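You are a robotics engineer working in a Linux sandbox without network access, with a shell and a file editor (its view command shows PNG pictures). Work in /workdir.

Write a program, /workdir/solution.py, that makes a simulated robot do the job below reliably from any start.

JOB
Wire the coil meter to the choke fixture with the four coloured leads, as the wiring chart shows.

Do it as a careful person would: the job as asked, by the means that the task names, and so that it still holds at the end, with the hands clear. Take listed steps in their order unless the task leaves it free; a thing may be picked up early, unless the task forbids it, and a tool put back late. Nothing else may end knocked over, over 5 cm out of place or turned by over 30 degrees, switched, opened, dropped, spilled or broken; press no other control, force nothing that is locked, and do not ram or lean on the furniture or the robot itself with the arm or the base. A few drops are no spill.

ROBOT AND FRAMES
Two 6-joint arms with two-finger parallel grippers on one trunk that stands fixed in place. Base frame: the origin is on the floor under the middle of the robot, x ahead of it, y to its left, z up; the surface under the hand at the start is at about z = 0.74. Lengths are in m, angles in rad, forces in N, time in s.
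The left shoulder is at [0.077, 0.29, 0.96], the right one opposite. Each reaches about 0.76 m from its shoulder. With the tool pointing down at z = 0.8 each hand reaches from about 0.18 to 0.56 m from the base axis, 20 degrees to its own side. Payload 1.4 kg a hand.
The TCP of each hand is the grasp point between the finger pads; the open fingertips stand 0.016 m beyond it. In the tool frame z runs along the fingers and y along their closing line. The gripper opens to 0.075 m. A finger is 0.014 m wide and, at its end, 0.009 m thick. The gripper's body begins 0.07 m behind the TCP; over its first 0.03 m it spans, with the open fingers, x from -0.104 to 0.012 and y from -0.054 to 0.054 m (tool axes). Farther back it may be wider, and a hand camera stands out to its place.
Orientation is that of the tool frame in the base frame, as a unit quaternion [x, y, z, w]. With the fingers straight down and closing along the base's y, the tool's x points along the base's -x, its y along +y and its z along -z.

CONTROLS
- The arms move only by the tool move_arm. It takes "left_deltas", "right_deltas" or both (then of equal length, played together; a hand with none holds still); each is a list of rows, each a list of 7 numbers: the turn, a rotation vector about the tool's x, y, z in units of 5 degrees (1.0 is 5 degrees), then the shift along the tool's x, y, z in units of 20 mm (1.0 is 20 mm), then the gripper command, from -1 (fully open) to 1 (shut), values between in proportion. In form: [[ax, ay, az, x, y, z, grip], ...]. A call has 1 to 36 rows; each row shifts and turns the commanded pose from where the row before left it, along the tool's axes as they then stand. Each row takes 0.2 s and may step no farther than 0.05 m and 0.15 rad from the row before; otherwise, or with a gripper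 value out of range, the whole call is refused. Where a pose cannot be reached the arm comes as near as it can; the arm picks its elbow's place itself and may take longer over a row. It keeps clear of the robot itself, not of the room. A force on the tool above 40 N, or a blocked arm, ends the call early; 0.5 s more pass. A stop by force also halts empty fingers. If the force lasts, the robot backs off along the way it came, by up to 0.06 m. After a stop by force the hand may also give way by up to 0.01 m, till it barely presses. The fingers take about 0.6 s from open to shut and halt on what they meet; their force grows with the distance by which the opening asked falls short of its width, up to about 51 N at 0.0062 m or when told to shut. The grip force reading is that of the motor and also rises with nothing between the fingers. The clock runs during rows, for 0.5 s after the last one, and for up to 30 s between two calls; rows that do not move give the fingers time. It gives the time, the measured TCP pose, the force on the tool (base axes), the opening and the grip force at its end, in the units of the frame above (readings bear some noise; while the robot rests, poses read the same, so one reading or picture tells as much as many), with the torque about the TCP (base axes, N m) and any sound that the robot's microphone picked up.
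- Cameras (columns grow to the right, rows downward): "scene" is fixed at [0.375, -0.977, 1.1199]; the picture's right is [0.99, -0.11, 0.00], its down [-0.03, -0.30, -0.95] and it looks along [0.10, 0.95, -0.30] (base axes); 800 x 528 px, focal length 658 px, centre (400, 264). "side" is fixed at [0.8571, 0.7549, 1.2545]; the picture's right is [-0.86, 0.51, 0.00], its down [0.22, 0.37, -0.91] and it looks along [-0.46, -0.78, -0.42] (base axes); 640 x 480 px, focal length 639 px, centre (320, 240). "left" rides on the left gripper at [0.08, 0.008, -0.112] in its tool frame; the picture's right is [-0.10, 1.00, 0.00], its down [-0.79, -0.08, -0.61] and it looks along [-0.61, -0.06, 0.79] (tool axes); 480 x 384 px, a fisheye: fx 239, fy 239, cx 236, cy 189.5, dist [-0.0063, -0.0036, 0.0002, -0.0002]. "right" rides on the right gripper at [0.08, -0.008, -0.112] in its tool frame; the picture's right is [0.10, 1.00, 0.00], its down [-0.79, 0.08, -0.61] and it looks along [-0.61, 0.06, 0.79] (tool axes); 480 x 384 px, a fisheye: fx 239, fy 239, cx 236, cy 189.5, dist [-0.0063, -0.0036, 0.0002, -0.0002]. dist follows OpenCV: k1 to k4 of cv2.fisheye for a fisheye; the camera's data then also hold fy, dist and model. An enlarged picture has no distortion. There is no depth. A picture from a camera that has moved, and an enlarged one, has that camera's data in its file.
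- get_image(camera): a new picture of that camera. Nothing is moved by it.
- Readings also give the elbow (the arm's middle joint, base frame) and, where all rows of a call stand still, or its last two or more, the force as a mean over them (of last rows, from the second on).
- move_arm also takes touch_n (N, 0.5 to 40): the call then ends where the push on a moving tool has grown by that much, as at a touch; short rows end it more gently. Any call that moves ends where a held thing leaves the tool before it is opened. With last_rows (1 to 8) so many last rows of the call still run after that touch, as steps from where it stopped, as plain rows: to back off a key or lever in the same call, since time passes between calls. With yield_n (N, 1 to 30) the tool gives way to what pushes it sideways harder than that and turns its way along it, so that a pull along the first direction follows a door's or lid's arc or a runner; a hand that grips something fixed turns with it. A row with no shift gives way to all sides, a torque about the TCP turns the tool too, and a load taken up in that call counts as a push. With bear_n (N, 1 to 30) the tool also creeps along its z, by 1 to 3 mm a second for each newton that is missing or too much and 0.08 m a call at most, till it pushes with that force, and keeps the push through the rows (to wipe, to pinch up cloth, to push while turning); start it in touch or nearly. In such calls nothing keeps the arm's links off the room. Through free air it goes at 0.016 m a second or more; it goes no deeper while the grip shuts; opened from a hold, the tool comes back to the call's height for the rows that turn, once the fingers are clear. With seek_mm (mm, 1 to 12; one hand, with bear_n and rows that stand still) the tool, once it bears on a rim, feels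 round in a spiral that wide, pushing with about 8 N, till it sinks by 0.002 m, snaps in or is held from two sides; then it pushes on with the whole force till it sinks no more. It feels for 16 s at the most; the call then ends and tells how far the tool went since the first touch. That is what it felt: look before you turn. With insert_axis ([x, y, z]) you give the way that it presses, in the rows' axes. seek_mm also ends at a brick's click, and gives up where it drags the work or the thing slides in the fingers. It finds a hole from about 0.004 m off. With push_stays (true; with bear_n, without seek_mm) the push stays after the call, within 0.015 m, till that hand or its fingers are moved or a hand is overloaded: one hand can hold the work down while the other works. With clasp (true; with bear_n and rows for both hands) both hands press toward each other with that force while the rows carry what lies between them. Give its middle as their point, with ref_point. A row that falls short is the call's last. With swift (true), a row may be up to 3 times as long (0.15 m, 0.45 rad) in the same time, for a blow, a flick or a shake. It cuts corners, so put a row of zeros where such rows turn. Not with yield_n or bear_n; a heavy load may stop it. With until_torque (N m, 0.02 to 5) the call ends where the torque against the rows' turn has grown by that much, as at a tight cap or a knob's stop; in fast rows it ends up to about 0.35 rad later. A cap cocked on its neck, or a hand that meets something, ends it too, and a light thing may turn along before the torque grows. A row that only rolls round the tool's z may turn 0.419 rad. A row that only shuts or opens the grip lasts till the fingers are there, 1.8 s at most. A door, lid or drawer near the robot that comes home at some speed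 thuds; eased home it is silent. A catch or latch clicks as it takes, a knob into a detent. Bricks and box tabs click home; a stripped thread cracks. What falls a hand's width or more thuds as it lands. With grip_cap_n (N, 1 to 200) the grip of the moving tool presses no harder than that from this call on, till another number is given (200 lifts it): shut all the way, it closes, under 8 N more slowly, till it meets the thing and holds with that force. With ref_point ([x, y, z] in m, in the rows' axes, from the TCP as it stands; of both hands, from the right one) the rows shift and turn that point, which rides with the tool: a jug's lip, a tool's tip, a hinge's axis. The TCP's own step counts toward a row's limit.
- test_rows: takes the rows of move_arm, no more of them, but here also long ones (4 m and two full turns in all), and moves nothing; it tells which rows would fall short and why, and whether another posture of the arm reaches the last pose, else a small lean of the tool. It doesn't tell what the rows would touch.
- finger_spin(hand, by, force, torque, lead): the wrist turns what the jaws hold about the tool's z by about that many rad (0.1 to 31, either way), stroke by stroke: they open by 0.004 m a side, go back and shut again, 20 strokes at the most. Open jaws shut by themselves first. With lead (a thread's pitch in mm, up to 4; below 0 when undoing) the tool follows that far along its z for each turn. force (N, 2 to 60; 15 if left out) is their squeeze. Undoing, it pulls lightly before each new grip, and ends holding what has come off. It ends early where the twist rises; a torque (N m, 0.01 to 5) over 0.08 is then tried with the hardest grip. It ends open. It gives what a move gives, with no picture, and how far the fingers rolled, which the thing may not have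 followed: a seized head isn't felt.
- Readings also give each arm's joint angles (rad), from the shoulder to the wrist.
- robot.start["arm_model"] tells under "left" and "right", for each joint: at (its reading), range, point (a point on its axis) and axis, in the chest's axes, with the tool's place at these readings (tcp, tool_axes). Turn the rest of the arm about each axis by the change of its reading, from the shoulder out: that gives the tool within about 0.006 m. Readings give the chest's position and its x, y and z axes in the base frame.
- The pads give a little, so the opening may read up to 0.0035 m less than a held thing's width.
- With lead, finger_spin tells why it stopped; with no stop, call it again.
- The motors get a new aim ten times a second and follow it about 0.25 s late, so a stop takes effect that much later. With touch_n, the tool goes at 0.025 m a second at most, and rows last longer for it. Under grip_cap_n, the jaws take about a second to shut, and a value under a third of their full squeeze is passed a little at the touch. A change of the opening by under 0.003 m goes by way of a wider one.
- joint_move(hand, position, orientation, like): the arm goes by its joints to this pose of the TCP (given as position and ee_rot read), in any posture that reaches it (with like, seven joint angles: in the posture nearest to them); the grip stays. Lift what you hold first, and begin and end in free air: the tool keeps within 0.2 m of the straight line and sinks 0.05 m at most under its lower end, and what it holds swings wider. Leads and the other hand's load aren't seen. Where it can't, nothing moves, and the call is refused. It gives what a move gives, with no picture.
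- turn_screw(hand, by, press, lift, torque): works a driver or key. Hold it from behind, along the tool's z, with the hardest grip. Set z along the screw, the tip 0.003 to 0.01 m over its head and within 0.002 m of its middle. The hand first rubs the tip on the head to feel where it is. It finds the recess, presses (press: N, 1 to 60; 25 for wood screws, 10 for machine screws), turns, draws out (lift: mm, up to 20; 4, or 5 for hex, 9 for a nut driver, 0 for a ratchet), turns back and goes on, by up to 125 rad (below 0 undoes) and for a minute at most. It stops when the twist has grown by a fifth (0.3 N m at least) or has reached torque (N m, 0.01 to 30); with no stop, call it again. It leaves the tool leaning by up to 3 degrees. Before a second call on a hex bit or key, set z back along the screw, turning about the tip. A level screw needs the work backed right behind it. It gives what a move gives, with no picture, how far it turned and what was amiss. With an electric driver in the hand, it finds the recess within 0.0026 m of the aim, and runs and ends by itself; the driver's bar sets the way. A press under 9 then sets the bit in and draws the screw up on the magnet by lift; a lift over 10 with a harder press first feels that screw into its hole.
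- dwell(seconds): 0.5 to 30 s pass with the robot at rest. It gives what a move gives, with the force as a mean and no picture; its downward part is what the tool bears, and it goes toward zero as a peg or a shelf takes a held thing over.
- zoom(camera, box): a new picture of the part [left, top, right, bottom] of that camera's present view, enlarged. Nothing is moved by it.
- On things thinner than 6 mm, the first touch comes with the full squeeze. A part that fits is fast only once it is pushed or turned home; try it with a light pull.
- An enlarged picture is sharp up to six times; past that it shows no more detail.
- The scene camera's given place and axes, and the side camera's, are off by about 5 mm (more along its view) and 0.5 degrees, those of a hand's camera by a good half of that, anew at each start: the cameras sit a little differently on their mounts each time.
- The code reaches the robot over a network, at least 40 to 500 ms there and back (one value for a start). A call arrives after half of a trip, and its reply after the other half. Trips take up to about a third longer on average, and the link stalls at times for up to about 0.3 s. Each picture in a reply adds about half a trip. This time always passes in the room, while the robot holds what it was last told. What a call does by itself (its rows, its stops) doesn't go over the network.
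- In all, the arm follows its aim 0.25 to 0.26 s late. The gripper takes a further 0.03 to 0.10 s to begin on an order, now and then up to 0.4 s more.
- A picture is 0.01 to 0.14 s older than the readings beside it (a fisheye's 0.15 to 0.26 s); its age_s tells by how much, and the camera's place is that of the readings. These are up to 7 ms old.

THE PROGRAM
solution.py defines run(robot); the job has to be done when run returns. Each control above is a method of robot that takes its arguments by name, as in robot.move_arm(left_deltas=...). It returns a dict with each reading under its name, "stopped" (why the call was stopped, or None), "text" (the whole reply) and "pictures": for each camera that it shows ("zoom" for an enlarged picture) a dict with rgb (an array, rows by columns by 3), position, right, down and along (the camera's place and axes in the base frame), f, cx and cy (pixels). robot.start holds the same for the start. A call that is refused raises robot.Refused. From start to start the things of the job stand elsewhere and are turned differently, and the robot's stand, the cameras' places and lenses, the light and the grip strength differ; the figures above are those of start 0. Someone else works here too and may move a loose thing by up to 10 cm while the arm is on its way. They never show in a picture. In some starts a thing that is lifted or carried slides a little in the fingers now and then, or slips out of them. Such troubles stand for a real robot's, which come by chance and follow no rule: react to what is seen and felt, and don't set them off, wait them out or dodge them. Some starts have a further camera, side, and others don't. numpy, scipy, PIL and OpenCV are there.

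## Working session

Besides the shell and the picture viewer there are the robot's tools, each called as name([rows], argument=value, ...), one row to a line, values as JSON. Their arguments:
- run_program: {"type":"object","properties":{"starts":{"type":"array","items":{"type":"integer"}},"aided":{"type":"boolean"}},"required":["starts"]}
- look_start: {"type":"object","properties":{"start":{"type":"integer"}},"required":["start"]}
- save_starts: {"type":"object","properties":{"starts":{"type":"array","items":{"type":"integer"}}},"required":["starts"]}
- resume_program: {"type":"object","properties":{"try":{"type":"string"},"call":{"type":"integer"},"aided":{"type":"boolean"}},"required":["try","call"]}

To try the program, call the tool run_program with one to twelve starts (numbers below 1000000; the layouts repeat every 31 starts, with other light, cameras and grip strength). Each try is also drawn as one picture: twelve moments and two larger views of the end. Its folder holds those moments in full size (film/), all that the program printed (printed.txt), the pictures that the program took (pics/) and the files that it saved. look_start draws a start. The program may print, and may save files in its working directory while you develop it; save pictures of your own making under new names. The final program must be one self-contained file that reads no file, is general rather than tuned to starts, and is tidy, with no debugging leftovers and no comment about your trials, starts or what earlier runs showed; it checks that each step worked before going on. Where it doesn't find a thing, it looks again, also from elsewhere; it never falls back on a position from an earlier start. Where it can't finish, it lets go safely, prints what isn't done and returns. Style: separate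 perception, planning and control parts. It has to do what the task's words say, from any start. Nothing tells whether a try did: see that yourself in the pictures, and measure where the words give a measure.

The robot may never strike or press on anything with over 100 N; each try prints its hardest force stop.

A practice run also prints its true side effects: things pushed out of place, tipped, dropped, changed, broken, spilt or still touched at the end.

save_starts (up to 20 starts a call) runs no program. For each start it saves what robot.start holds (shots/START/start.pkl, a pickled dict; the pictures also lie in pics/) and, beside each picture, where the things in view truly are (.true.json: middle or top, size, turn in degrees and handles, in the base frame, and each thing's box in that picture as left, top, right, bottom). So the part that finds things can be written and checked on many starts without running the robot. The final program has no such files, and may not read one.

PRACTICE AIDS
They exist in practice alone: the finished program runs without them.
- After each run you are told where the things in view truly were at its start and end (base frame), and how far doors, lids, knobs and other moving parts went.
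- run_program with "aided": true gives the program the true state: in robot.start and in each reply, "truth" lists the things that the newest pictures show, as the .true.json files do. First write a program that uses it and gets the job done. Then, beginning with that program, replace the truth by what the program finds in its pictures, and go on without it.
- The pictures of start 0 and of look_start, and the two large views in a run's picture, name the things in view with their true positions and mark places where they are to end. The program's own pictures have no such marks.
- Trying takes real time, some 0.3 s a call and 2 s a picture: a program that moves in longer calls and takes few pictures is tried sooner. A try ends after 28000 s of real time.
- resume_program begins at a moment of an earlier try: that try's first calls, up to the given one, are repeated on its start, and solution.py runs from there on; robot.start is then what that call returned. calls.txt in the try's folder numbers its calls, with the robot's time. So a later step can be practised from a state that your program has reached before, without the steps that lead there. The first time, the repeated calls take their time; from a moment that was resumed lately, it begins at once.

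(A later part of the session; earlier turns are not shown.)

```bash
cd /workdir; ls; ls src; wc -l src/*; cat src/p60_hand.py
```

```text
pics
runs
shots
solution.py
src
start0
tmp
p00_head.py
p05_chain.py
p10_view.py
p20_panels.py
p30_plugs.py
p40_chart.py
p45_estimate.py
p50_room.py
p55_grips.py
p60_hand.py
p70_cell.py
p75_handling.py
p80_job.py
p90_dev.py
    98 src/p00_head.py
    63 src/p05_chain.py
   150 src/p10_view.py
   251 src/p20_panels.py
   307 src/p30_plugs.py
    83 src/p40_chart.py
    68 src/p45_estimate.py
   180 src/p50_room.py
   327 src/p55_grips.py
   240 src/p60_hand.py
   325 src/p70_cell.py
   351 src/p75_handling.py
   230 src/p80_job.py
    95 src/p90_dev.py
  2768 total


# ======================================================================
# Control: one hand
# ======================================================================

class Hand(Arm):
    """An arm with its gripper and camera; it makes up for the sag and friction of its joints."""

    PLAY = 1e-3 * np.array([2, 3, 3, 4, 3, 3])
    WIDE, FREE_STRAIN, SNAG_STRAIN = 0.075, 0.015, 0.024

    def __init__(self, robot, side, estimate):
        start = robot.start
        chest = Pose(start["chest position"], nearest_rotation(np.transpose(start["chest axes"])))
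        super().__init__(side, Chain(start["arm_model"][side], chest), estimate)
        self.robot = robot
        self.read(start)
        estimate.add_arm(side, self.chain, self.reading)
        self.aim, self.sag, self.free_sag, self.sense = self.reading, *np.zeros((3, 6))
        self.opening, self.snagged, self.unsure = self.WIDE, False, False
        self.lens = View(start["pictures"][side])
        self.mount = self.pose.inverse() @ self.lens.pose

    def read(self, reply):
        axes, self.reply = Rotation.from_quat(reply[self.side + "_ee_rot"]).as_matrix(), reply
        self.reading = self.chain.angles(Pose(reply[self.side + "_position"], axes))
        self.width = reply[self.side + "_grip_width"]
        self.force = np.array(reply[self.side + "_force"])

    @property
    def angles(self):
        return self.reading + self.offsets

    @property
    def pose(self):
        return self.chain.pose(self.angles)

    @property
    def holds_plug(self):
        return self.opening == 0 and self.width > 1.3 * PLUG_RADIUS

    @property
    def fingers(self):
        return Fingers(self.pose, self.width)

    @property
    def lag(self):
        """How far each joint falls short of its command, beyond its known sag and play."""
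        return self.aim - self.reading - self.PLAY * self.sense - self.sag

    @property
    def strain(self):
        """How far something holds the hand back from where it was sent."""
        return float(np.linalg.norm(self.chain.jacobian(self.angles, self.pose.p)[:3] @ self.lag))

    def look(self, point=None, span=None):
        """A picture from this hand, or an enlarged one of the span around a point."""
        self.lens.pose = self.pose @ self.mount
        if point is None:
            picture = self.robot.get_image(camera=self.side)["pictures"][self.side]
        else:
            picture = enlarged(self.robot, self.side, self.lens, self.lens.project(point),
                               span * self.lens.scale_at(point))
        view = View(picture)
        view.pose = self.lens.pose
        record(self, view)  # DEV
        return view

    def rows(self, aims, pace):
        """Rows that lead the commanded pose through these joint angles, easing in and out."""
        way = [self.aim]
        for aim in aims:
            way += list(np.linspace(way[-1], aim, 2 + int(np.abs(aim - way[-1]).max() / 0.1))[1:])
        poses = [self.chain.pose(q) for q in way]
        effort = np.cumsum([0] + [max(np.divide(a.gap(b), (0.04, 0.12))) / pace + 1e-6
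                                  for a, b in itertools.pairwise(poses)])
        steps = np.array([0.35])
        while steps.sum() < effort[-1]:
            ramp = 0.35 * np.arange(1, len(steps) + 2)
            steps = np.minimum(np.minimum(ramp, ramp[::-1]), 1)
        marks = np.cumsum(steps) / steps.sum() * effort[-1]
        stations = np.transpose([np.interp(marks, effort, joint) for joint in np.transpose(way)])
        poses = [poses[0]] + [self.chain.pose(q) for q in stations]
        return [self.row(a.inverse() @ b) for a, b in itertools.pairwise(poses)]

    def row(self, step=Pose(np.zeros(3))):
        return [*map(float, np.degrees(rotation_vector(step.R)) / 5), *map(float, step.p / 0.02),
                float(1 - 2 * self.opening / self.WIDE)]

    def play(self, rows, **options):
        """Play rows; False if they were cut short, which also resets the commanded pose."""
        for first in range(0, len(rows), 36):
            reply = self.robot.move_arm(**{self.side + "_deltas": rows[first:first + 36]}, **options)
            self.read(reply)
            note("play", self.side, len(rows), self.pose.p, "strain", self.strain * 1e3, "F", reply[self.side + "_force"], "w", self.width, odd(reply))  # DEV
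            if reply["stopped"] or "out of reach" in reply["text"]:
                self.aim, self.sag, self.unsure = self.reading + self.free_sag, self.free_sag, True
                return False
        return True

    def aims(self, path):
        """What to command for a path of true joint angles."""
        aims = []
        for before, q in itertools.pairwise([self.angles, *path]):
            self.sense = np.where(np.abs(q - before) > 0.0012, np.sign(q - before), self.sense)
            aims.append(q - self.offsets + self.sag + self.PLAY * self.sense)
        return aims

    def send(self, *legs, pace=1.0):
        """Play lists of commanded joint angles, with a short rest after each."""
        rows = []
        for leg in legs:
            leg = np.clip(leg, self.chain.limits[:, 0] + 0.005, self.chain.limits[:, 1] - 0.005)
            rows += self.rows(leg, pace) + [self.row()]
            self.aim = leg[-1]
        return self.play(rows)

    def follow(self, path, pace=1.0, clear=False):
        """Move, and learn from it how far the joints sag here; clear says that the end is in free air.

        After a stop it is not known what the arm was last told, so that is learnt instead.
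        """
        arrived, free = self.send(self.aims(path), pace=pace), self.strain < self.FREE_STRAIN
        if arrived and self.unsure:
            self.aim, self.unsure = self.aim - self.lag, not clear
        elif arrived and clear:
            self.sag = self.free_sag = self.sag + self.lag
        elif free:
            self.sag = self.sag + self.lag
        return arrived and free

    def stages(self, path, length):
        """A path cut into pieces over which the hand moves by about this length."""
        way = [q for a, b in itertools.pairwise([self.angles, *path])
               for q in np.linspace(a, b, 2 + int(np.abs(b - a).max() / 0.04))[1:]]
        places = np.array([self.pose.p] + [self.chain.pose(q).p for q in way])
        covered = np.cumsum(np.linalg.norm(np.diff(places, axis=0), axis=1))
        count = 1 + int(covered[-1] / length)
        ends = np.searchsorted(covered, covered[-1] * np.arange(1, count) / count)
        return [list(piece) for piece in np.split(np.array(way), ends) if len(piece)]

    def carry(self, path, held_back=None, stride=0.075):
        """Follow a path with a lead in short stages; if it holds the hand back, go back again."""
        held_back = held_back or (lambda: self.strain > self.SNAG_STRAIN)
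        done, stages, self.snagged = [self.angles], self.stages(path, stride), False
        gripped = self.width
        for stage in stages:
            arrived = self.send(self.aims(stage))
            note("TUG", self.strain * 1e3, self.pose.p, self.force, self.width * 1e3) if stride < 0.07 else 0  # DEV
            if self.width < 0.7 * gripped:
                return False
            done += stage
            landed = stage is stages[-1] and self.force[2] > 1
            if not arrived or (held_back() and not landed):
                self.snagged = arrived
                note("SNAG", self.strain * 1e3, self.pose.p)  # DEV
                self.go_back(done[-2::-1])
                return False
        if self.strain < self.FREE_STRAIN:
            self.sag = self.sag + self.lag
        return True

    def go_back(self, path):
        """Follow a path that the hand has just come, until it is down again."""
        stops = 0
        for stage in self.stages(path, 0.1):
            stops += not self.send(self.aims(stage))
            if stops == 2 or self.force[2] > 6:
                break

    def glide(self, *goals, pace=0.6):
        """Move in straight lines through some poses."""
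        return self.follow([q for a, b in itertools.pairwise([self.pose, *goals])
                            for q in self.line(a, b)], pace)

    def settle(self, goal):
        """Move to a pose just below, with each joint coming to rest from its usual side."""
        q = self.nearest(goal)
        sense = np.where(self.chain.jacobian(q, goal.p)[2] < 0.01, 1, -1)
        aims = self.aims([*self.line(self.pose, self.chain.pose(q - 0.008 * sense)), q])
        if self.send(aims[:-1], aims[-1:], pace=0.6) and self.strain < self.FREE_STRAIN:
            self.sag = self.sag + self.lag

    def touch_down(self, goal):
        """Lower the hand a little past a pose, and on until it rests lightly on something."""
        for depth in (0.002, 0.006, 0.01):
            self.send(self.aims(self.line(self.pose, goal.shifted(-depth * UP))), pace=0.3)
            if self.pose.p[2] > goal.p[2] - depth + 0.001 and self.force[2] > 1.5:
                return True
        return False

    def press(self, point, stages, rest=None):
        """Push a point down in stages of (depth, force); ease off at the depth rest, if given."""
        poses = [self.pose.shifted(-depth * UP) for depth, _ in stages]
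        path = [self.nearest(pose, 0) for pose in poses]
        pushing = [aim + loaded(self, q, point - depth * UP, -force * UP)
                   for aim, q, (depth, force) in zip(self.aims(path), path, stages)]
        eased = [] if rest is None else [self.aims([self.nearest(self.pose.shifted(-rest * UP), 0)])]
        return self.send(pushing, pushing[-1:], *eased, pace=0.25)

    def bear(self, poses, point, force):
        """Move through poses with a force on a point."""
        path = [self.nearest(pose, 0) for pose in poses]
        return self.send([aim + loaded(self, q, point, force) for aim, q in zip(self.aims(path), path)], pace=0.25)

    def shove(self, point, direction, length):
        """Push on a point, as hard as it takes, until the hand has gone this far; then come back."""
        start, gone, force = self.pose, 0.0, 0.25 * BOX_FRICTION
        while gone < length - 0.003 and force < 1.6 * BOX_FRICTION:
            if not self.bear([start.shifted(gone * direction)], point + gone * direction, force * direction):
                break
            progress = max((self.pose.p - start.p) @ direction - gone, 0)
            gone, force = gone + progress, force + 0.18 * BOX_FRICTION * (progress < 0.003)
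        self.glide(start)

    def swivel(self, poses, point, force):
        """Bear on a held thing with a light grip, so that it turns in the fingers."""
        self.play([self.row()], grip_cap_n=SWIVEL_SQUEEZE)
        self.bear(poses, point, force)
        self.play([self.row()], grip_cap_n=FULL_SQUEEZE)
        self.ease(0)

    def set_opening(self, opening):
        self.opening = opening
        self.play([self.row()])

    def ease(self, opening):
        """Stop bearing on what the hand rests on, and then move the fingers."""
        rows = self.rows([self.reading + self.sag], 1)
        self.aim, self.opening = self.reading + self.sag, opening
        if not self.play(rows + [self.row()]):
            self.set_opening(opening)


def enlarged(robot, camera, lens, middle, size):
    """The picture of a square of a camera's view, kept within that view."""
    size = int(np.clip(size, 80, min(lens.size) - 2))
    left, top = (int(v) for v in np.clip(middle - size / 2, 0, lens.size - size))
    return robot.zoom(camera=camera, box=[left, top, left + size, top + size])["pictures"]["zoom"]
```

```bash
cd /workdir; cat src/p00_head.py; cat src/p70_cell.py
```

```text
"""Wire the coil meter to the choke fixture with four leads, as the wiring chart shows."""
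import copy
import functools
import itertools
from collections import namedtuple

import cv2
import numpy as np
from scipy.cluster.hierarchy import fclusterdata
from scipy.sparse.csgraph import dijkstra
from scipy.spatial.distance import cdist
from scipy.spatial.transform import Rotation

cv2.setNumThreads(1)

# ======================================================================
# Geometry
# ======================================================================

UP = np.array([0.0, 0.0, 1.0])


def unit(v):
    return v / (np.linalg.norm(v, axis=-1, keepdims=True) + 1e-12)


def rotation(vector):
    """Rotation matrix of a rotation vector."""
    return cv2.Rodrigues(np.asarray(vector, float))[0]


def rotation_vector(matrix):
    return Rotation.from_matrix(matrix).as_rotvec()


def nearest_rotation(matrix):
    u, _, vt = np.linalg.svd(np.asarray(matrix, float))
    return u @ vt


def turn_onto(a, b):
    """The smallest rotation that takes the direction a to the direction b."""
    axis = np.cross(a, b)
    return rotation(unit(axis) * np.arctan2(np.linalg.norm(axis), np.dot(a, b)))


def angle_between(a, b):
    return float(np.arccos(np.clip(np.dot(unit(a), unit(b)), -1.0, 1.0)))


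def heading(v):
    return float(np.arctan2(v[1], v[0]))


def bearing(angle):
    """The level unit vector with this heading."""
    return np.array([np.cos(angle), np.sin(angle), 0.0])


def wrap(angle):
    return (angle + np.pi) % (2 * np.pi) - np.pi


class Pose:
    """A rigid placement: position p and axes R (as columns)."""

    def __init__(self, p, R=None):
        self.p = np.array(p, float)
        self.R = np.eye(3) if R is None else np.array(R, float)

    def __matmul__(self, other):
        return Pose(self.apply(other.p), self.R @ other.R)

    def apply(self, points):
        return np.asarray(points) @ self.R.T + self.p

    def local(self, points):
        return (np.asarray(points) - self.p) @ self.R

    def inverse(self):
        return Pose(-self.p @ self.R, self.R.T)

    def shifted(self, shift):
        return Pose(self.p + shift, self.R)

    def turned(self, turn, about):
        return Pose(about + turn @ (self.p - about), turn @ self.R)

    def towards(self, other, share):
        turn = rotation(share * rotation_vector(other.R @ self.R.T))
        return Pose(self.p + share * (other.p - self.p), turn @ self.R)

    def gap(self, other):
        """Distance and angle to another pose."""
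        return (float(np.linalg.norm(other.p - self.p)),
                float(np.linalg.norm(rotation_vector(other.R @ self.R.T))))




# ======================================================================
# Control: looking and getting about
# ======================================================================

class CannotFinish(Exception):
    """Something that the job needs was not found."""


class Cell:
    """What is known about the bench, and the moves and looks that keep it up to date."""

    def __init__(self, robot):
        self.robot = robot
        self.estimate = Estimate()
        self.hands = [Hand(robot, side, self.estimate) for side in ("left", "right")]
        self.unparked = set(self.hands)
        self.wiring = self.bench = None
        self.lying = {colour: [] for colour in COLOURS}
        self.cables = {colour: np.zeros((0, 3)) for colour in COLOURS}
        self.standing, self.caught, self.disturbed = {}, {}, {}

    def socket(self, colour, kind, box=None):
        return (box or self.estimate.box(kind)).apply(socket_place(self.wiring[colour][kind]))

    def mate(self, colour, kind):
        """Where the other end of a lead is plugged in, if it is."""
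        other = next(other for other in KINDS if other is not kind)
        return self.socket(colour, other) if (colour, other) in self.standing else None

    def room(self, colour=None, kind=None):
        """The obstacles, less the cable of a lead in work and its plug on a box."""
        return Room({kind: self.estimate.box(kind) for kind in self.estimate.found},
                    [upright_plug(self.socket(*end), 0, 0) for end in self.standing if end != (colour, kind)],
                    [track.pose for tracks in self.lying.values() for track in tracks],
                    np.vstack([points for other, points in self.cables.items() if other != colour]))

    def box_near(self, point):
        return min(KINDS, key=lambda kind: np.linalg.norm(self.estimate.box(kind).p - point))

    def other(self, hand):
        return next(other for other in self.hands if other is not hand)

    def hands_near(self, point):
        return sorted(self.hands, key=lambda hand: np.linalg.norm(hand.chain.points[0] - point))

    def way(self, hand, goal, *onward, height=0.03):
        """A hand's path over all that is in the way to a pose, and on through others."""
        far = np.linalg.norm((goal.p - hand.pose.p)[:2]) > 0.16
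        path = hand.route(self.room(), hand.pose, goal, max(hand.opening, hand.width),
                          BENCH + max(height, 0.15 * far))
        return path + [q for a, b in itertools.pairwise([goal, *onward]) for q in hand.line(a, b)]

    def make_way(self, hand):
        for other in self.unparked - {hand}:
            self.park(other)
        self.unparked.add(hand)

    def cross(self, hand, goal):
        self.unparked.add(hand)
        if hand.follow(self.way(hand, goal), clear=True):
            return True
        if "other arm" in hand.reply["text"]:
            hand.glide(hand.pose.shifted([0, 0.06 * hand.sign, 0.03]))
        return hand.follow(self.way(hand, goal), clear=True)

    def travel(self, hand, goal):
        """Bring an empty hand to a pose, with the other hand parked."""
        self.make_way(hand)
        return self.cross(hand, goal)

    def carry(self, hand, goal, *onward, height=0.03):
        self.make_way(hand)
        return hand.carry(self.way(hand, goal, *onward, height=height))

    def park(self, hand):
        shoulder = hand.chain.points[0]
        outward = hand.sign * np.radians(50)
        place = shoulder * [1, 1, 0] + 0.26 * bearing(outward) + (BENCH + 0.25) * UP
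        self.cross(hand, Pose(place, tool_axes(outward, 0.15)))
        self.unparked.discard(hand)

    def go_to_see(self, hand, target, distance, **wishes):
        pose = hand.viewpoint(self.room(), np.array(target), distance, **wishes)
        note("go_to_see", hand.side, target, pose and pose.p)  # DEV
        return pose is not None and self.travel(hand, pose)

    def take_in(self, hand, kind, sighting):
        """Learn from a sighting of a box; gives that box's pose as seen, or None."""
        if sighting is None or sighting.met < 100:
            note("no sighting", kind.name, sighting and sighting.met)  # DEV
            return None
        seen = hand.pose.inverse() @ sighting.pose
        if not self.estimate.observe(hand.side, hand.chain, hand.reading, kind,
                                     sighting._replace(pose=seen)):
            return None
        return hand.pose @ seen

    def measure(self, hand, kind):
        """Measure a box from where a hand is; if it is not where expected, search the view."""
        def closely(guess):
            view = hand.look(guess.p, 0.25)
            return self.take_in(hand, kind, measure_box(view, kind, guess, 0.04)) is not None

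        if kind in self.estimate.found and closely(self.estimate.box(kind)):
            return True
        rough = find_box(hand.look(), kind)
        return rough is not None and closely(rough.pose)

    def locate_box(self, kind, hands):
        """Look for a box, where it was last seen first and then all over the bench."""
        places = [self.estimate.box(kind).p] if kind in self.estimate.found else []
        places += [(x, y, kind.top) for x in (0.45, 0.55, 0.35) for y in (0, 0.2, -0.2)]
        for place, hand in itertools.product(places, hands):
            if self.go_to_see(hand, place, 0.28, tilts=(25, 35, 15)) and self.measure(hand, kind):
                return
        raise CannotFinish(f"the {kind.name} was not found")

    def view_of_box(self, hand, kind, point, span, by_labels):
        """A close view round a point, and a box's pose as that view shows it (or None)."""
        view, box = hand.look(point, span), self.estimate.box(kind)
        sighting = (measure_box(view, kind, box, 0.03) if by_labels
                    else fit_box(view, kind, align_box(view, kind, box, 0.01)))
        box = self.take_in(hand, kind, sighting)
        return view.placed(hand.pose @ hand.mount), box

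    def hold_down(self, hand, kind):
        """Press a box onto the bench with shut fingers; gives the place where the hand rests."""
        def steadying():
            return steadying_pose(hand, self.room(), self.estimate.box(kind), self.other(hand).pose)

        tool = steadying()
        if tool and self.cross(hand, tool.shifted(0.08 * UP)) and self.measure(hand, kind):
            tool, hand.opening = steadying() or tool, 0
            hand.glide(tool.shifted(0.015 * UP))
            hand.touch_down(tool)
            hand.press(hand.pose.apply([0, 0, FINGERTIP]), [(0, STEADYING_FORCE)])
            note("HOLD", hand.side, tool.p, hand.pose.p, hand.force, hands_apart(tool, self.other(hand).pose))  # DEV
        else:
            self.park(hand)
        return hand.pose.p

    def push_box(self, kind, home, skip):
        """Give a box one push towards where it stood, passing over some of the best; False if no hand can."""
        box, room = self.estimate.box(kind), self.room()
        pushes = box_pushes(box, home)[skip:]
        for (point, direction, length), hand in itertools.product(pushes, self.hands_near(box.p)):
            tool = pushing_pose(hand, room, point, direction)
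            if tool:
                note("PUSH", hand.side, box.local(point), direction, length)  # DEV
                hand.opening = 0
                if self.travel(hand, tool.shifted(0.05 * UP)) and hand.glide(tool):
                    hand.shove(point, direction, length + 0.01)
                hand.opening = PASSING_OPENING
                self.locate_box(kind, [hand])
                return True
        return False

    def put_back(self):
        """Push back the boxes that freeing a lead has moved much, for as long as that helps."""
        for kind, home in self.disturbed.items():
            failures = 0
            for most in (0.85, *[0.65] * 5):
                amiss = misplacement(self.estimate.box(kind), home)
                note("PUT", kind.name, amiss, box_middle(self.estimate.box(kind)) - box_middle(home), np.degrees(self.estimate.box(kind).gap(home)[1]))  # DEV
                if amiss < most or failures == 2 or not self.push_box(kind, home, 4 * failures):
                    break
                failures += misplacement(self.estimate.box(kind), home) > amiss - 0.03

    def locate_camera(self, hand):
        place = locate_camera(hand.look(hand.pose.p, 0.16).placed(hand.mount), hand.width)
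        note("camera", hand.side, hand.mount.p * 1e3, place is not None and place * 1e3)  # DEV
        if place is not None:
            hand.mount.p = place
        return place is not None

    def chart_views(self):
        """Pictures that may show the chart: from the fixed cameras, then from the hands."""
        def with_closer(camera, view):
            yield view
            extent = chart_extent(view)
            if extent is not None:
                yield View(enlarged(self.robot, camera, view, *extent)).placed(view.pose)

        for camera in ("scene", "side"):
            if camera in self.robot.start["pictures"]:
                yield from with_closer(camera, View(self.robot.start["pictures"][camera]))
        behind = self.estimate.box(FIXTURE).p * [0, 1, 0] + [self.estimate.box(METER).p[0] + 0.27, 0, 0]
        for aside, distance in itertools.product((-0.08, 0.12, -0.28, 0.32), (0.48, 0.56)):
            target = behind + [0, aside, BENCH + 0.12]
            hand = self.hands_near(target)[0]
            if self.go_to_see(hand, target, distance, tilts=(52, 45, 60)):
                yield from with_closer(hand.side, hand.look())

    def loose_count(self, colour):
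        return sum((colour, kind) not in self.standing for kind in KINDS)

    def remember(self, colour, tracks):
        """Put plugs just seen in the place of those known before."""
        others = [old for old in self.lying[colour]
                  if all(np.linalg.norm(old.pose.p - new.pose.p) > 0.02 for new in tracks)]
        self.lying[colour] = (tracks + others)[:self.loose_count(colour)]

    def forget(self, colour, track):
        self.lying[colour] = [other for other in self.lying[colour]
                              if np.linalg.norm(other.pose.p - track.pose.p) > 0.01]

    def plug_places(self, view, colour):
        """Where a wide view may show loose plugs of a lead."""
        room, eye = self.room(), view.pose.p
        plugged = [self.socket(*end) + up * UP for end in self.standing if end[0] == colour
                   for up in (0.005, 0.02, 0.035)]
        places = [room.resting_place(eye, ray) for ray in thick_spots(view, colour)
                  if all(np.linalg.norm(np.cross(ray, point - eye)) > 0.011 for point in plugged)]
        return [place for place in places if place is not None]

    def notice_leads(self, view):
        """Bring what is known of all loose plugs and cables up to date with a wide view."""
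        for colour in COLOURS:
            old = self.cables[colour]
            self.cables[colour] = np.vstack([old[~view.shows(view.project(old))], cable_points(view, colour)])
            places = self.plug_places(view, colour) if self.loose_count(colour) else []
            found = distinct(plug_near(view, colour, place, 0.002, 0.02, 0.8) for place in places)
            self.remember(colour, found)
            note("noticed", colour, [(t.pose.p, heading(t.pose.R[:, 2]) * 57.3) for t in found]) if found else 0  # DEV

    def caught_at(self, colour, hand):
        """Where a lead runs under or onto a box, nearest to its outer front corner; None if it lies free."""
        plugs, room = [track.pose.p for track in self.lying[colour]], self.room()
        runs = cable_runs(self.cables[colour], plugs) if len(plugs) == 2 else []
        gaps = [room.distances(run + 0.01 * UP, room.boxes) for run in runs]
        ends = [run[gap.argmin()] for run, gap in zip(runs, gaps)]
        if runs and min(map(np.min, gaps)) < (0.01 if len(runs) == 2 else -0.005):
            corner = self.estimate.box(self.box_near(ends[0])).apply([BOX_FRONT, hand.sign * BOX_HALF, 0])
            return min(ends, key=lambda end: np.linalg.norm(end - corner))
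        return None

    def side_places(self):
        """Where to look for leads: beside and between the boxes, nearer and farther."""
        middle = np.mean([self.estimate.box(kind).p for kind in KINDS], axis=0) * [1, 1, 0]
        return [middle + [x, y, BENCH] for x in (-0.08, -0.17, 0.03) for y in (0.38, -0.38, 0)]

    def locate_plugs(self, colour):
        """The loose plugs of a lead, looked for where last seen first and then all over."""
        known, found = [track.pose.p for track in self.lying[colour]], []
        around = sorted(self.side_places(), key=lambda place: sum(np.linalg.norm(place - p) for p in known))
        for count, place in enumerate(known + around, -len(known)):
            if len(found) >= self.loose_count(colour) or (found and count >= 2):
                break
            distance = 0.22 if count < 0 else 0.33
            hand = next((h for h in self.hands_near(place) if self.go_to_see(h, place, distance)), None)
            if hand:
                view = hand.look()
                self.notice_leads(view)
                found = self.measure_plugs(hand, colour, self.plug_places(view, colour), found)
                self.remember(colour, found)
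        return found

    def measure_plugs(self, hand, colour, places, tracks):
        """Some plugs, and those that closer pictures show at some places or right beside them."""
        def beside_first():
            return [track.pose.apply([0, aside, 0]) for track in tracks[:1] for aside in (-0.016, 0.016)]

        view = None
        for place in places[:4]:
            if len(tracks) < self.loose_count(colour):
                if view is None or not view.shows(view.project(place), 70):
                    view = hand.look(place, 0.15)
                tracks = distinct([*tracks, plug_near(view, colour, place, 0.003, 0.12, 0.8)
                                   or plug_near(view, colour, place, 0.02, 0.6, 0.65)])
        for place in beside_first() if view and len(tracks) < self.loose_count(colour) else ():
            tracks = distinct([*tracks, plug_near(view, colour, place, 0.003, 0.12, 0.65)])
        return tracks[:self.loose_count(colour)]

    def inspect(self, kind):
        """Look at the plugs on a box, from several sides if need be, and note how each sits."""
        gaps = {colour: np.inf for colour in COLOURS if (colour, kind) in self.standing}
        for swing, hand in itertools.product((0, 0.45, -0.45), self.hands_near(self.estimate.box(kind).p)):
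            middle = self.estimate.box(kind).p + 0.012 * UP
            doubtful = [colour for colour, gap in gaps.items() if gap > SEATED_GAP]
            if doubtful and self.go_to_see(hand, middle, 0.3, tilts=(42, 35, 50), swing=swing):
                view, box = self.view_of_box(hand, kind, middle, 0.23, True)
                if box is None:
                    self.measure(hand, kind)
                for colour in doubtful if box else ():
                    gap = standing_gap(view, colour, self.socket(colour, kind, box))
                    note("CHECK", colour, kind.name, gap and gap * 1e3, truth(colour))  # DEV
                    if gap is not None:
                        gaps[colour] = min(gaps[colour], gap)
        for colour, gap in gaps.items():
            self.standing[colour, kind] = gap
            if np.isinf(gap):
                del self.standing[colour, kind]

    def survey(self):
        """Find the boxes, calibrate both hands on them, read the chart and find the leads."""
        for hand, kind in zip(self.hands, KINDS):
            self.locate_camera(hand)
            self.measure(hand, kind)
        for kind in KINDS:
            if kind not in self.estimate.found:
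                self.locate_box(kind, self.hands)
        mat = [self.estimate.box(kind).p[None] for kind in KINDS]
        for hand, place, kinds in zip(self.hands, self.side_places(), (KINDS[::-1], KINDS)):
            for kind in kinds:
                if self.go_to_see(hand, self.estimate.box(kind).p, 0.24, tilts=(30, 40, 20)):
                    self.measure(hand, kind)
            farther = place + [0.14, -0.06 * hand.sign, 0]
            for target, distance, tilts in ((place, 0.34, (10, 20, 30)), (farther, 0.4, (28, 35, 20))):
                if self.go_to_see(hand, target, distance, tilts=tilts):
                    view = hand.look()
                    self.notice_leads(view)
                    mat.append(mat_points(view))
            for colour in COLOURS:
                point = self.caught_at(colour, hand)
                if point is not None and self.hands_near(self.lying[colour][0].pose.p)[0] is hand:
                    self.caught[colour] = point
        low, high = np.percentile(np.vstack(mat), [1, 99], axis=0)
        self.bench = Bench(low[0] + 0.005, low[1] + SIDE_MARGIN, high[1] - SIDE_MARGIN)
        note("caught", self.caught, np.array(self.bench) - self.estimate.box(METER).p[[0, 1, 1]])  # DEV
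        self.wiring = next(filter(None, map(read_chart, self.chart_views())), None)
        if self.wiring is None:
            raise CannotFinish("the wiring chart could not be read")
        note("wiring", {c: [k.sockets[i] for k, i in e.items()] for c, e in self.wiring.items()})  # DEV
```

```bash
cd /workdir; cat src/p75_handling.py
```

```text
# ======================================================================
# Control: taking and laying down
# ======================================================================

class Handling:
    """One hand's work with the loose plugs of one lead."""

    def __init__(self, cell, hand, colour):
        self.cell, self.hand, self.colour = cell, hand, colour
        self.held = None

    def take(self, track, grip):
        """Grip a lying plug; False if that failed."""
        cell, hand = self.cell, self.hand
        cell.forget(self.colour, track)
        room, more = cell.room(self.colour), 2 * abs(grip.aside)
        plug = taking_pose(hand, room, track, grip, 0.001) or levelled(track.pose)
        hand.opening = more + next((
            opening for opening in (0.03, 0.024)
            if opening + more <= hand.WIDE
            and room.clearance(grip_pose(plug, grip), opening + more, room.lying + room.boxes) > 0.003), 0.019)
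        cell.travel(hand, grip_pose(plug, grip, 0.04))
        return self.close_on(widened(track, [0.001, 0.005, 0.005], [0.12, 0.05]), grip)

    def close_on(self, track, grip):
        """Set the open fingers down round a plug, guided by the camera, and shut them."""
        hand, room, resting = self.hand, self.cell.room(self.colour), False
        for step in range(7):
            view = hand.look(track.pose.p, 0.075)
            seen = sight_plug(view, self.colour, track, hand.fingers)
            plug = seen and taking_pose(hand, room, seen, grip, -0.002, 0.5)
            if plug is None:
                break
            track, pose, goal = seen, hand.pose, grip_pose(plug, grip)
            while not (step or grip.aside) and hand.opening > 0.02 and leads_beside(view, plug, hand.opening):
                hand.opening -= 0.0055
            play = hand.opening / 2 - PLUG_RADIUS - abs(grip.aside)
            above, aside, along = np.abs(plug.local(pose.p) - plug.local(goal.p))
            askew = pose.gap(goal)[1]
            note("take", resting, along * 1e3, aside * 1e3, above * 1e3, askew * 57.3, plug.p, angle_between(plug.R[:, 2], track.pose.R[:, 2]) * 57.3, truth(self.colour))  # DEV
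            astride = resting and aside < play + 0.001
            if astride and aside < 0.003 and along < 0.003 + 0.001 * step and askew < 0.3:
                opening = hand.opening
                hand.ease(0)
                if hand.holds_plug and (grip.aside or hand.width < 2.1 * PLUG_RADIUS):
                    self.held = squared(pose.inverse() @ levelled(track.pose))
                    return True
                hand.set_opening(max(opening, PASSING_OPENING))
                break
            if astride:
                hand.glide(goal.shifted(0.003 * UP))
            if astride or (not resting and aside < 0.7 * play and askew < 0.1 and above < 0.025):
                resting = hand.touch_down(goal)
                rise = hand.pose.p[2] - goal.p[2]
                if rise > 0.008:
                    break
                track, resting = track._replace(pose=track.pose.shifted(resting * rise * UP)), True
            else:
                resting = False
                if not hand.glide(goal.shifted(0.016 * UP)):
                    break
            track = widened(track, [0.0003, 0.002, 0.003], [0.08, 0.05])
        self.cell.remember(self.colour, [track])
        hand.glide(hand.pose.shifted(0.03 * UP))
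        return False

    def take_cable(self, hold, grip):
        """Grip the cable where it lies on the bench; False if that failed."""
        hand = self.hand
        hand.opening = 0.018
        self.cell.travel(hand, grip_pose(hold, grip, 0.04))
        for _ in range(2):
            hold = cable_at(hand.look(hold.p, 0.09), self.colour, hold)
            if hold is None or not hand.glide(grip_pose(hold, grip, 0.016)):
                return False
        hand.touch_down(grip_pose(hold, grip))
        hand.ease(0)
        note("CABLE", hold.p, hand.pose.p, hand.width * 1e3)  # DEV
        if hand.width < 0.0007:
            self.let_go()
        return hand.opening == 0

    def drag(self, place, grip, length):
        """Lift the held cable until its plug hangs, and lay it down backwards so that the plug trails."""
        tool = grip_pose(place, grip, 0.004)
        self.cell.carry(self.hand, tool.shifted(length * (UP + 0.6 * place.R[:, 2])), tool, height=length + 0.03)
        self.let_go(length)

    def lay_out(self, anchor, mate, landing, spot, grip, held_back=None):
        """Raise the held lead and let it down again, with its plug over a spot; False if that failed."""
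        hand = self.hand
        onward = run_in(hand, self.cell.room(), grip_pose(spot, grip), spot.R[:, 2])
        return hand.carry(hoisting_path(hand, hand.pose, anchor, mate, landing, onward), held_back, 0.06)

    def keep_on_bench(self, landing, spot, grip):
        """Look at a lead just laid out, and lay it out farther in while it reaches an edge of the bench."""
        hand = self.hand
        for _ in range(3):
            hand.glide(lookout(hand, spot, grip))
            cable = cable_points(hand.look(), self.colour)
            inward = way_in(self.cell.bench, cable[np.linalg.norm(cable - spot.p, axis=1) < 0.35])
            note("EDGE", self.colour, inward, landing, truth(self.colour))  # DEV
            landing = landing + inward
            if not inward.any() or not self.lay_out(landing, None, landing, spot, grip):
                break
        hand.carry(hand.line(hand.pose, grip_pose(spot, grip, 0.008)))

    def hoist(self, anchor, mate, spot, grip):
        """Draw the held lead out from under or beside a box, and lay its plug on a spot.

        The other hand holds the far side of the box down, and feels if the box comes along.
        """
        cell, hand = self.cell, self.hand
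        helper, kind = cell.other(hand), cell.box_near(anchor)
        rest = cell.hold_down(helper, kind)
        cell.disturbed.setdefault(kind, cell.estimate.box(kind))

        def held_back():
            helper.read(hand.reply)
            note("HELPER", (helper.pose.p - rest) * 1e3, helper.force)  # DEV
            box_moved = np.linalg.norm(helper.pose.p - rest) > 0.025
            return -hand.force[2] > (0.35 if box_moved else 1) * MOST_PULL

        landing = np.array([cell.bench.front + 0.19, spot.p[1] - 0.07 * hand.sign, BENCH])
        freed = self.lay_out(anchor, mate, landing, spot, grip, held_back)
        helper.glide(helper.pose.shifted(0.04 * UP))
        helper.opening = helper.WIDE
        if freed and mate is None:
            self.keep_on_bench(landing, spot, grip)
        if freed:
            hand.touch_down(grip_pose(spot, grip))
        self.let_go()
        cell.estimate.loosen()
        cell.locate_box(kind, [hand])
        return freed

    def spread(self):
        """Push apart two plugs that are held side by side on the bench."""
        hand, down = self.hand, self.hand.pose
        hand.set_opening(hand.width + 0.007)
        hand.glide(down.shifted(0.02 * UP), pace=0.3)
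        hand.set_opening(0)
        hand.touch_down(down.shifted(0.004 * UP))
        hand.set_opening(0.04)

    def set_down(self, spot, grip):
        """Bring the held plug down on a spot, still holding it; False if it did not get there."""
        cell, hand = self.cell, self.hand
        tool = grip_pose(spot, grip)
        if not hand.holds_plug or not cell.carry(hand, *run_in(hand, cell.room(), tool, spot.R[:, 2])):
            return False
        hand.touch_down(tool)
        return hand.holds_plug

    def let_go(self, length=0.0):
        """Open the fingers and lift them off; the plug should be this far from them towards the robot."""
        hand = self.hand
        place = on_bench(hand.pose.p) - [0.7 * length, 0, 0]
        self.cell.remember(self.colour, [expected(lying_plug(place, np.pi), [0.01] * 3, [1, 1])])
        hand.ease(max(hand.width, PASSING_OPENING))
        hand.glide(hand.pose.shifted(0.03 * UP))

    def regrip(self, grip):
        """Change to the square grip on a plug just set down, swivelling it against the bench."""
        hand = self.hand
        plug = levelled(hand.pose @ held_pose(grip))
        hand.swivel([grip_pose(plug, Grip(tilt)) for tilt in np.linspace(grip.tilt, -0.08, 6)], plug.p, -3 * UP)
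        self.held = held_pose(SQUARE_GRIP)
        note("REGRIP", hand.width * 1e3, hand.pose.p - grip_pose(plug, SQUARE_GRIP).p)  # DEV


# ======================================================================
# Control: plugging in
# ======================================================================

class Plugging:
    """One hand's work at one socket, with the other hand's camera watching from the side."""

    def __init__(self, cell, hand, colour, kind):
        self.cell, self.hand, self.colour, self.kind = cell, hand, colour, kind
        self.watcher = cell.other(hand)
        self.azimuth = self.held = self.socket = self.watching_poses = None

    def aim_for(self, held):
        """Choose the direction from which to plug in with this grip; False if there is none."""
        cell = self.cell
        self.held, self.socket = held, cell.socket(self.colour, self.kind)
        self.azimuth = plugging_azimuth(self.hand, cell.room(self.colour, self.kind),
                                        cell.estimate.box(self.kind), self.socket, held)
        return self.azimuth is not None

    def tool_over(self, height):
        return plugging_pose(self.socket, self.azimuth, self.held, height)

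    def look(self, by_labels=False):
        """The hand's own close view of the socket, and the box in it (None if it is not there)."""
        cell, kind = self.cell, self.kind
        box = cell.estimate.box(kind)
        plate = cell.socket(self.colour, kind) + box.R @ [BOX_FRONT, 0, -kind.plate]
        view, box = cell.view_of_box(self.hand, kind, 0.42 * (plate + self.hand.pose.p) + 0.16 * box.p,
                                     0.15, by_labels)
        if box is not None:
            self.socket = cell.socket(self.colour, kind, box)
        return view, box

    def watch(self):
        """The watching hand's close view of the socket, placed in the box's frame; or None."""
        view, box = self.cell.view_of_box(self.watcher, self.kind, self.socket + 0.015 * UP, 0.17, False)
        return box and view.placed(box.inverse() @ view.pose)

    def move_watcher(self):
        pose = next(self.watching_poses, None)
        note("watcher", pose and pose.p)  # DEV
        return pose is not None and self.cell.cross(self.watcher, pose)

    def measure_held(self, by_labels):
        """Find where the plug is in the hand, by both cameras; False if the socket is not seen.

        A plug that is held by the very fingertips need not be square between them.
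        """
        hand, side_view = self.hand, self.watch()
        view, box = self.look(by_labels)
        if box is None:
            if by_labels or side_view is None:
                return False
            box, self.socket = self.cell.estimate.box(self.kind), self.cell.socket(self.colour, self.kind)
        fingers = Fingers(Pose(np.zeros(3)), hand.width)
        track = side_view and sight_plug(side_view.placed(hand.pose.inverse() @ box @ side_view.pose), self.colour,
                                         expected(self.held, [0.004, 0.0006, 0.004], [0.015, 0.25]), fingers, 0.5)
        if track is None and self.move_watcher():
            return self.measure_held(False)
        track = track or expected(self.held, [0.0003, 0.0006, 0.003], [0.015, 0.01])
        if held_pose(PLUGGING_GRIP).local(track.pose.p)[0] < -0.003:
            track = widened(track, [0, 0.001, 0], [0.06, 0])
        track = sight_plug(view.placed(hand.mount), self.colour, track, fingers, 0.45) or track
        self.held = track.pose
        return True

    def straighten(self, tip):
        """Set the tip of a slanting plug into the socket, and swivel the plug upright about it."""
        hand, height = self.hand, tip[2] - self.socket[2]
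        if height > -0.0015:
            hand.press(tip, [(height + 0.002, 0), (height + 0.003, 2.5)])
        self.held = straightened(self.held)
        hand.swivel([self.tool_over(-0.005)], self.socket, -3 * (UP + bearing(self.azimuth)))

    def push_in(self, tip):
        """Push the plug down to the socket's first stop, gently until its tip has found the hole."""
        height = tip[2] - self.socket[2]
        depth = height + PIN_LENGTH - FIRST_STOP
        stages = [(height + 0.002, 0), (height + 0.005, 1.5), (depth, 3.5), (depth + 0.002, STAND_FORCE)]
        self.hand.press(tip, [stage for stage in stages if stage[0] > 0], depth)

    def stand(self):
        """Bring the held plug into the socket until it stands there; False if that failed."""
        hand, room = self.hand, self.cell.room(self.colour, self.kind)
        self.watching_poses = itertools.islice(self.watcher.watching_poses(room, self.socket, self.azimuth), 0, 9, 3)
        self.move_watcher()
        misses, pushed, tolerance, most_slant = 0, False, 0.001, 0.13
        for step in range(18):
            if not hand.holds_plug or not self.measure_held(step == 0):
                return False
            tip = tip_of(hand.pose @ self.held)
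            height, miss = tip[2] - self.socket[2], np.linalg.norm((tip - self.socket)[:2])
            lean = angle_between((hand.pose @ straightened(self.held)).R[:, 2], -UP)
            entered = height < -0.003 or (height < -0.0015 and miss < 0.0015)
            note("stand", self.colour, self.kind.name, "tip", (tip - self.socket) @ rotation(self.azimuth * UP) * 1e3, "lean", (hand.pose @ self.held).R[:, 2] @ rotation(self.azimuth * UP)[:, :2] * 57.3, "held", held_pose(PLUGGING_GRIP).local(self.held.p) * 1e3, slant(self.held) * 57.3, truth(self.colour))  # DEV
            if height < -0.007:
                return True
            if pushed and not entered:
                misses, pushed = misses + 1, False
                hand.glide(hand.pose.shifted(0.005 * UP))
                if misses == 3:
                    return False
            elif entered or (height < 0.006 and miss < tolerance and lean < 0.06):
                pushed = slant(self.held) < (0.05 if pushed else most_slant)
                if pushed:
                    self.push_in(tip)
                else:
                    self.straighten(tip)
                    most_slant += 0.03
            elif can_plug(hand, room, self.socket, self.azimuth, self.held) or self.aim_for(self.held):
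                hand.settle(self.tool_over(0.012 if height > 0.025 else 0.003))
                tolerance = min(tolerance + 0.00015, 0.002)
            else:
                return False
        return False

    def come_to(self):
        """Bring the open hand before the plug that stands in the socket; False if it cannot get there."""
        if not self.aim_for(held_pose(PLUGGING_GRIP)):
            return False
        self.hand.opening = PASSING_OPENING
        self.cell.travel(self.hand, self.tool_over(0.01).shifted(-0.03 * bearing(self.azimuth)))
        return self.look(by_labels=True)[1] is not None

    def pull_out(self):
        """Grip the plug in the socket and draw it out; False if the hand does not get it."""
        hand = self.hand
        for _ in range(3):
            hand.glide(self.tool_over(FIRST_STOP - PIN_LENGTH))
            self.look()
            if hand.pose.gap(self.tool_over(FIRST_STOP - PIN_LENGTH))[0] < 0.002:
                break
        hand.set_opening(0)
        level, out = hand.pose.p[2], False
        for force in UNPLUG_FORCE * np.array([1, 1.2, 1.4]):
            if hand.holds_plug and not out:
                hand.press(self.socket, [(-0.002, -0.5 * force), (-0.004, -force)], hand.pose.p[2] - level - 0.022)
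                out = hand.pose.p[2] > level + 0.013
                note("PULL", force, (hand.pose.p[2] - level) * 1e3, hand.force, hand.width)  # DEV
        if not (out and hand.holds_plug):
            hand.ease(PASSING_OPENING)
            hand.glide(hand.pose.shifted(0.015 * UP - 0.035 * bearing(self.azimuth)))
            self.cell.inspect(self.kind)
            return False
        del self.cell.standing[self.colour, self.kind]
        hand.glide(hand.pose.shifted(0.03 * UP))
        return True

    def press_home(self):
        """Grip the standing plug steeply and press it until it snaps in."""
        hand, room = self.hand, self.cell.room(self.colour, self.kind)
        forces = iter((HOME_FORCE, 1.3 * HOME_FORCE, 1.6 * HOME_FORCE))
        gap, moves = FIRST_STOP, 0
        grip = homing_pose(hand, room, self.socket, self.azimuth)
        grip = grip and grip.shifted(-self.socket)
        while grip and moves < 10:
            goal = grip.shifted(self.socket)
            miss, slack = goal.local(hand.pose.p), 0.0006 * max(moves - 2, 0)
            note("home", self.colour, self.kind.name, gap * 1e3, miss * 1e3, truth(self.colour))  # DEV
            if moves == 0 or abs(miss[1]) > 0.0015 + slack or np.linalg.norm(miss) > 0.004 + slack:
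                hand.glide(goal)
                moves += 1
            else:
                force = next(forces, None)
                if force is None:
                    break
                hand.set_opening(0)
                if hand.holds_plug:
                    hand.press(self.socket, [(0.5 * gap, 0.5 * force), (gap, force)], gap)
                hand.set_opening(PASSING_OPENING)
            view, box = self.look()
            gap = box and standing_gap(view, self.colour, self.socket, hand.fingers)
            if gap is None or gap < SEATED_GAP:
                break
        hand.glide(hand.pose.shifted(0.015 * UP - 0.035 * bearing(self.azimuth)))
        note("DONE", self.colour, self.kind.name, gap and gap * 1e3, truth(self.colour))  # DEV
        self.cell.standing[self.colour, self.kind] = FIRST_STOP if gap is None else gap
```

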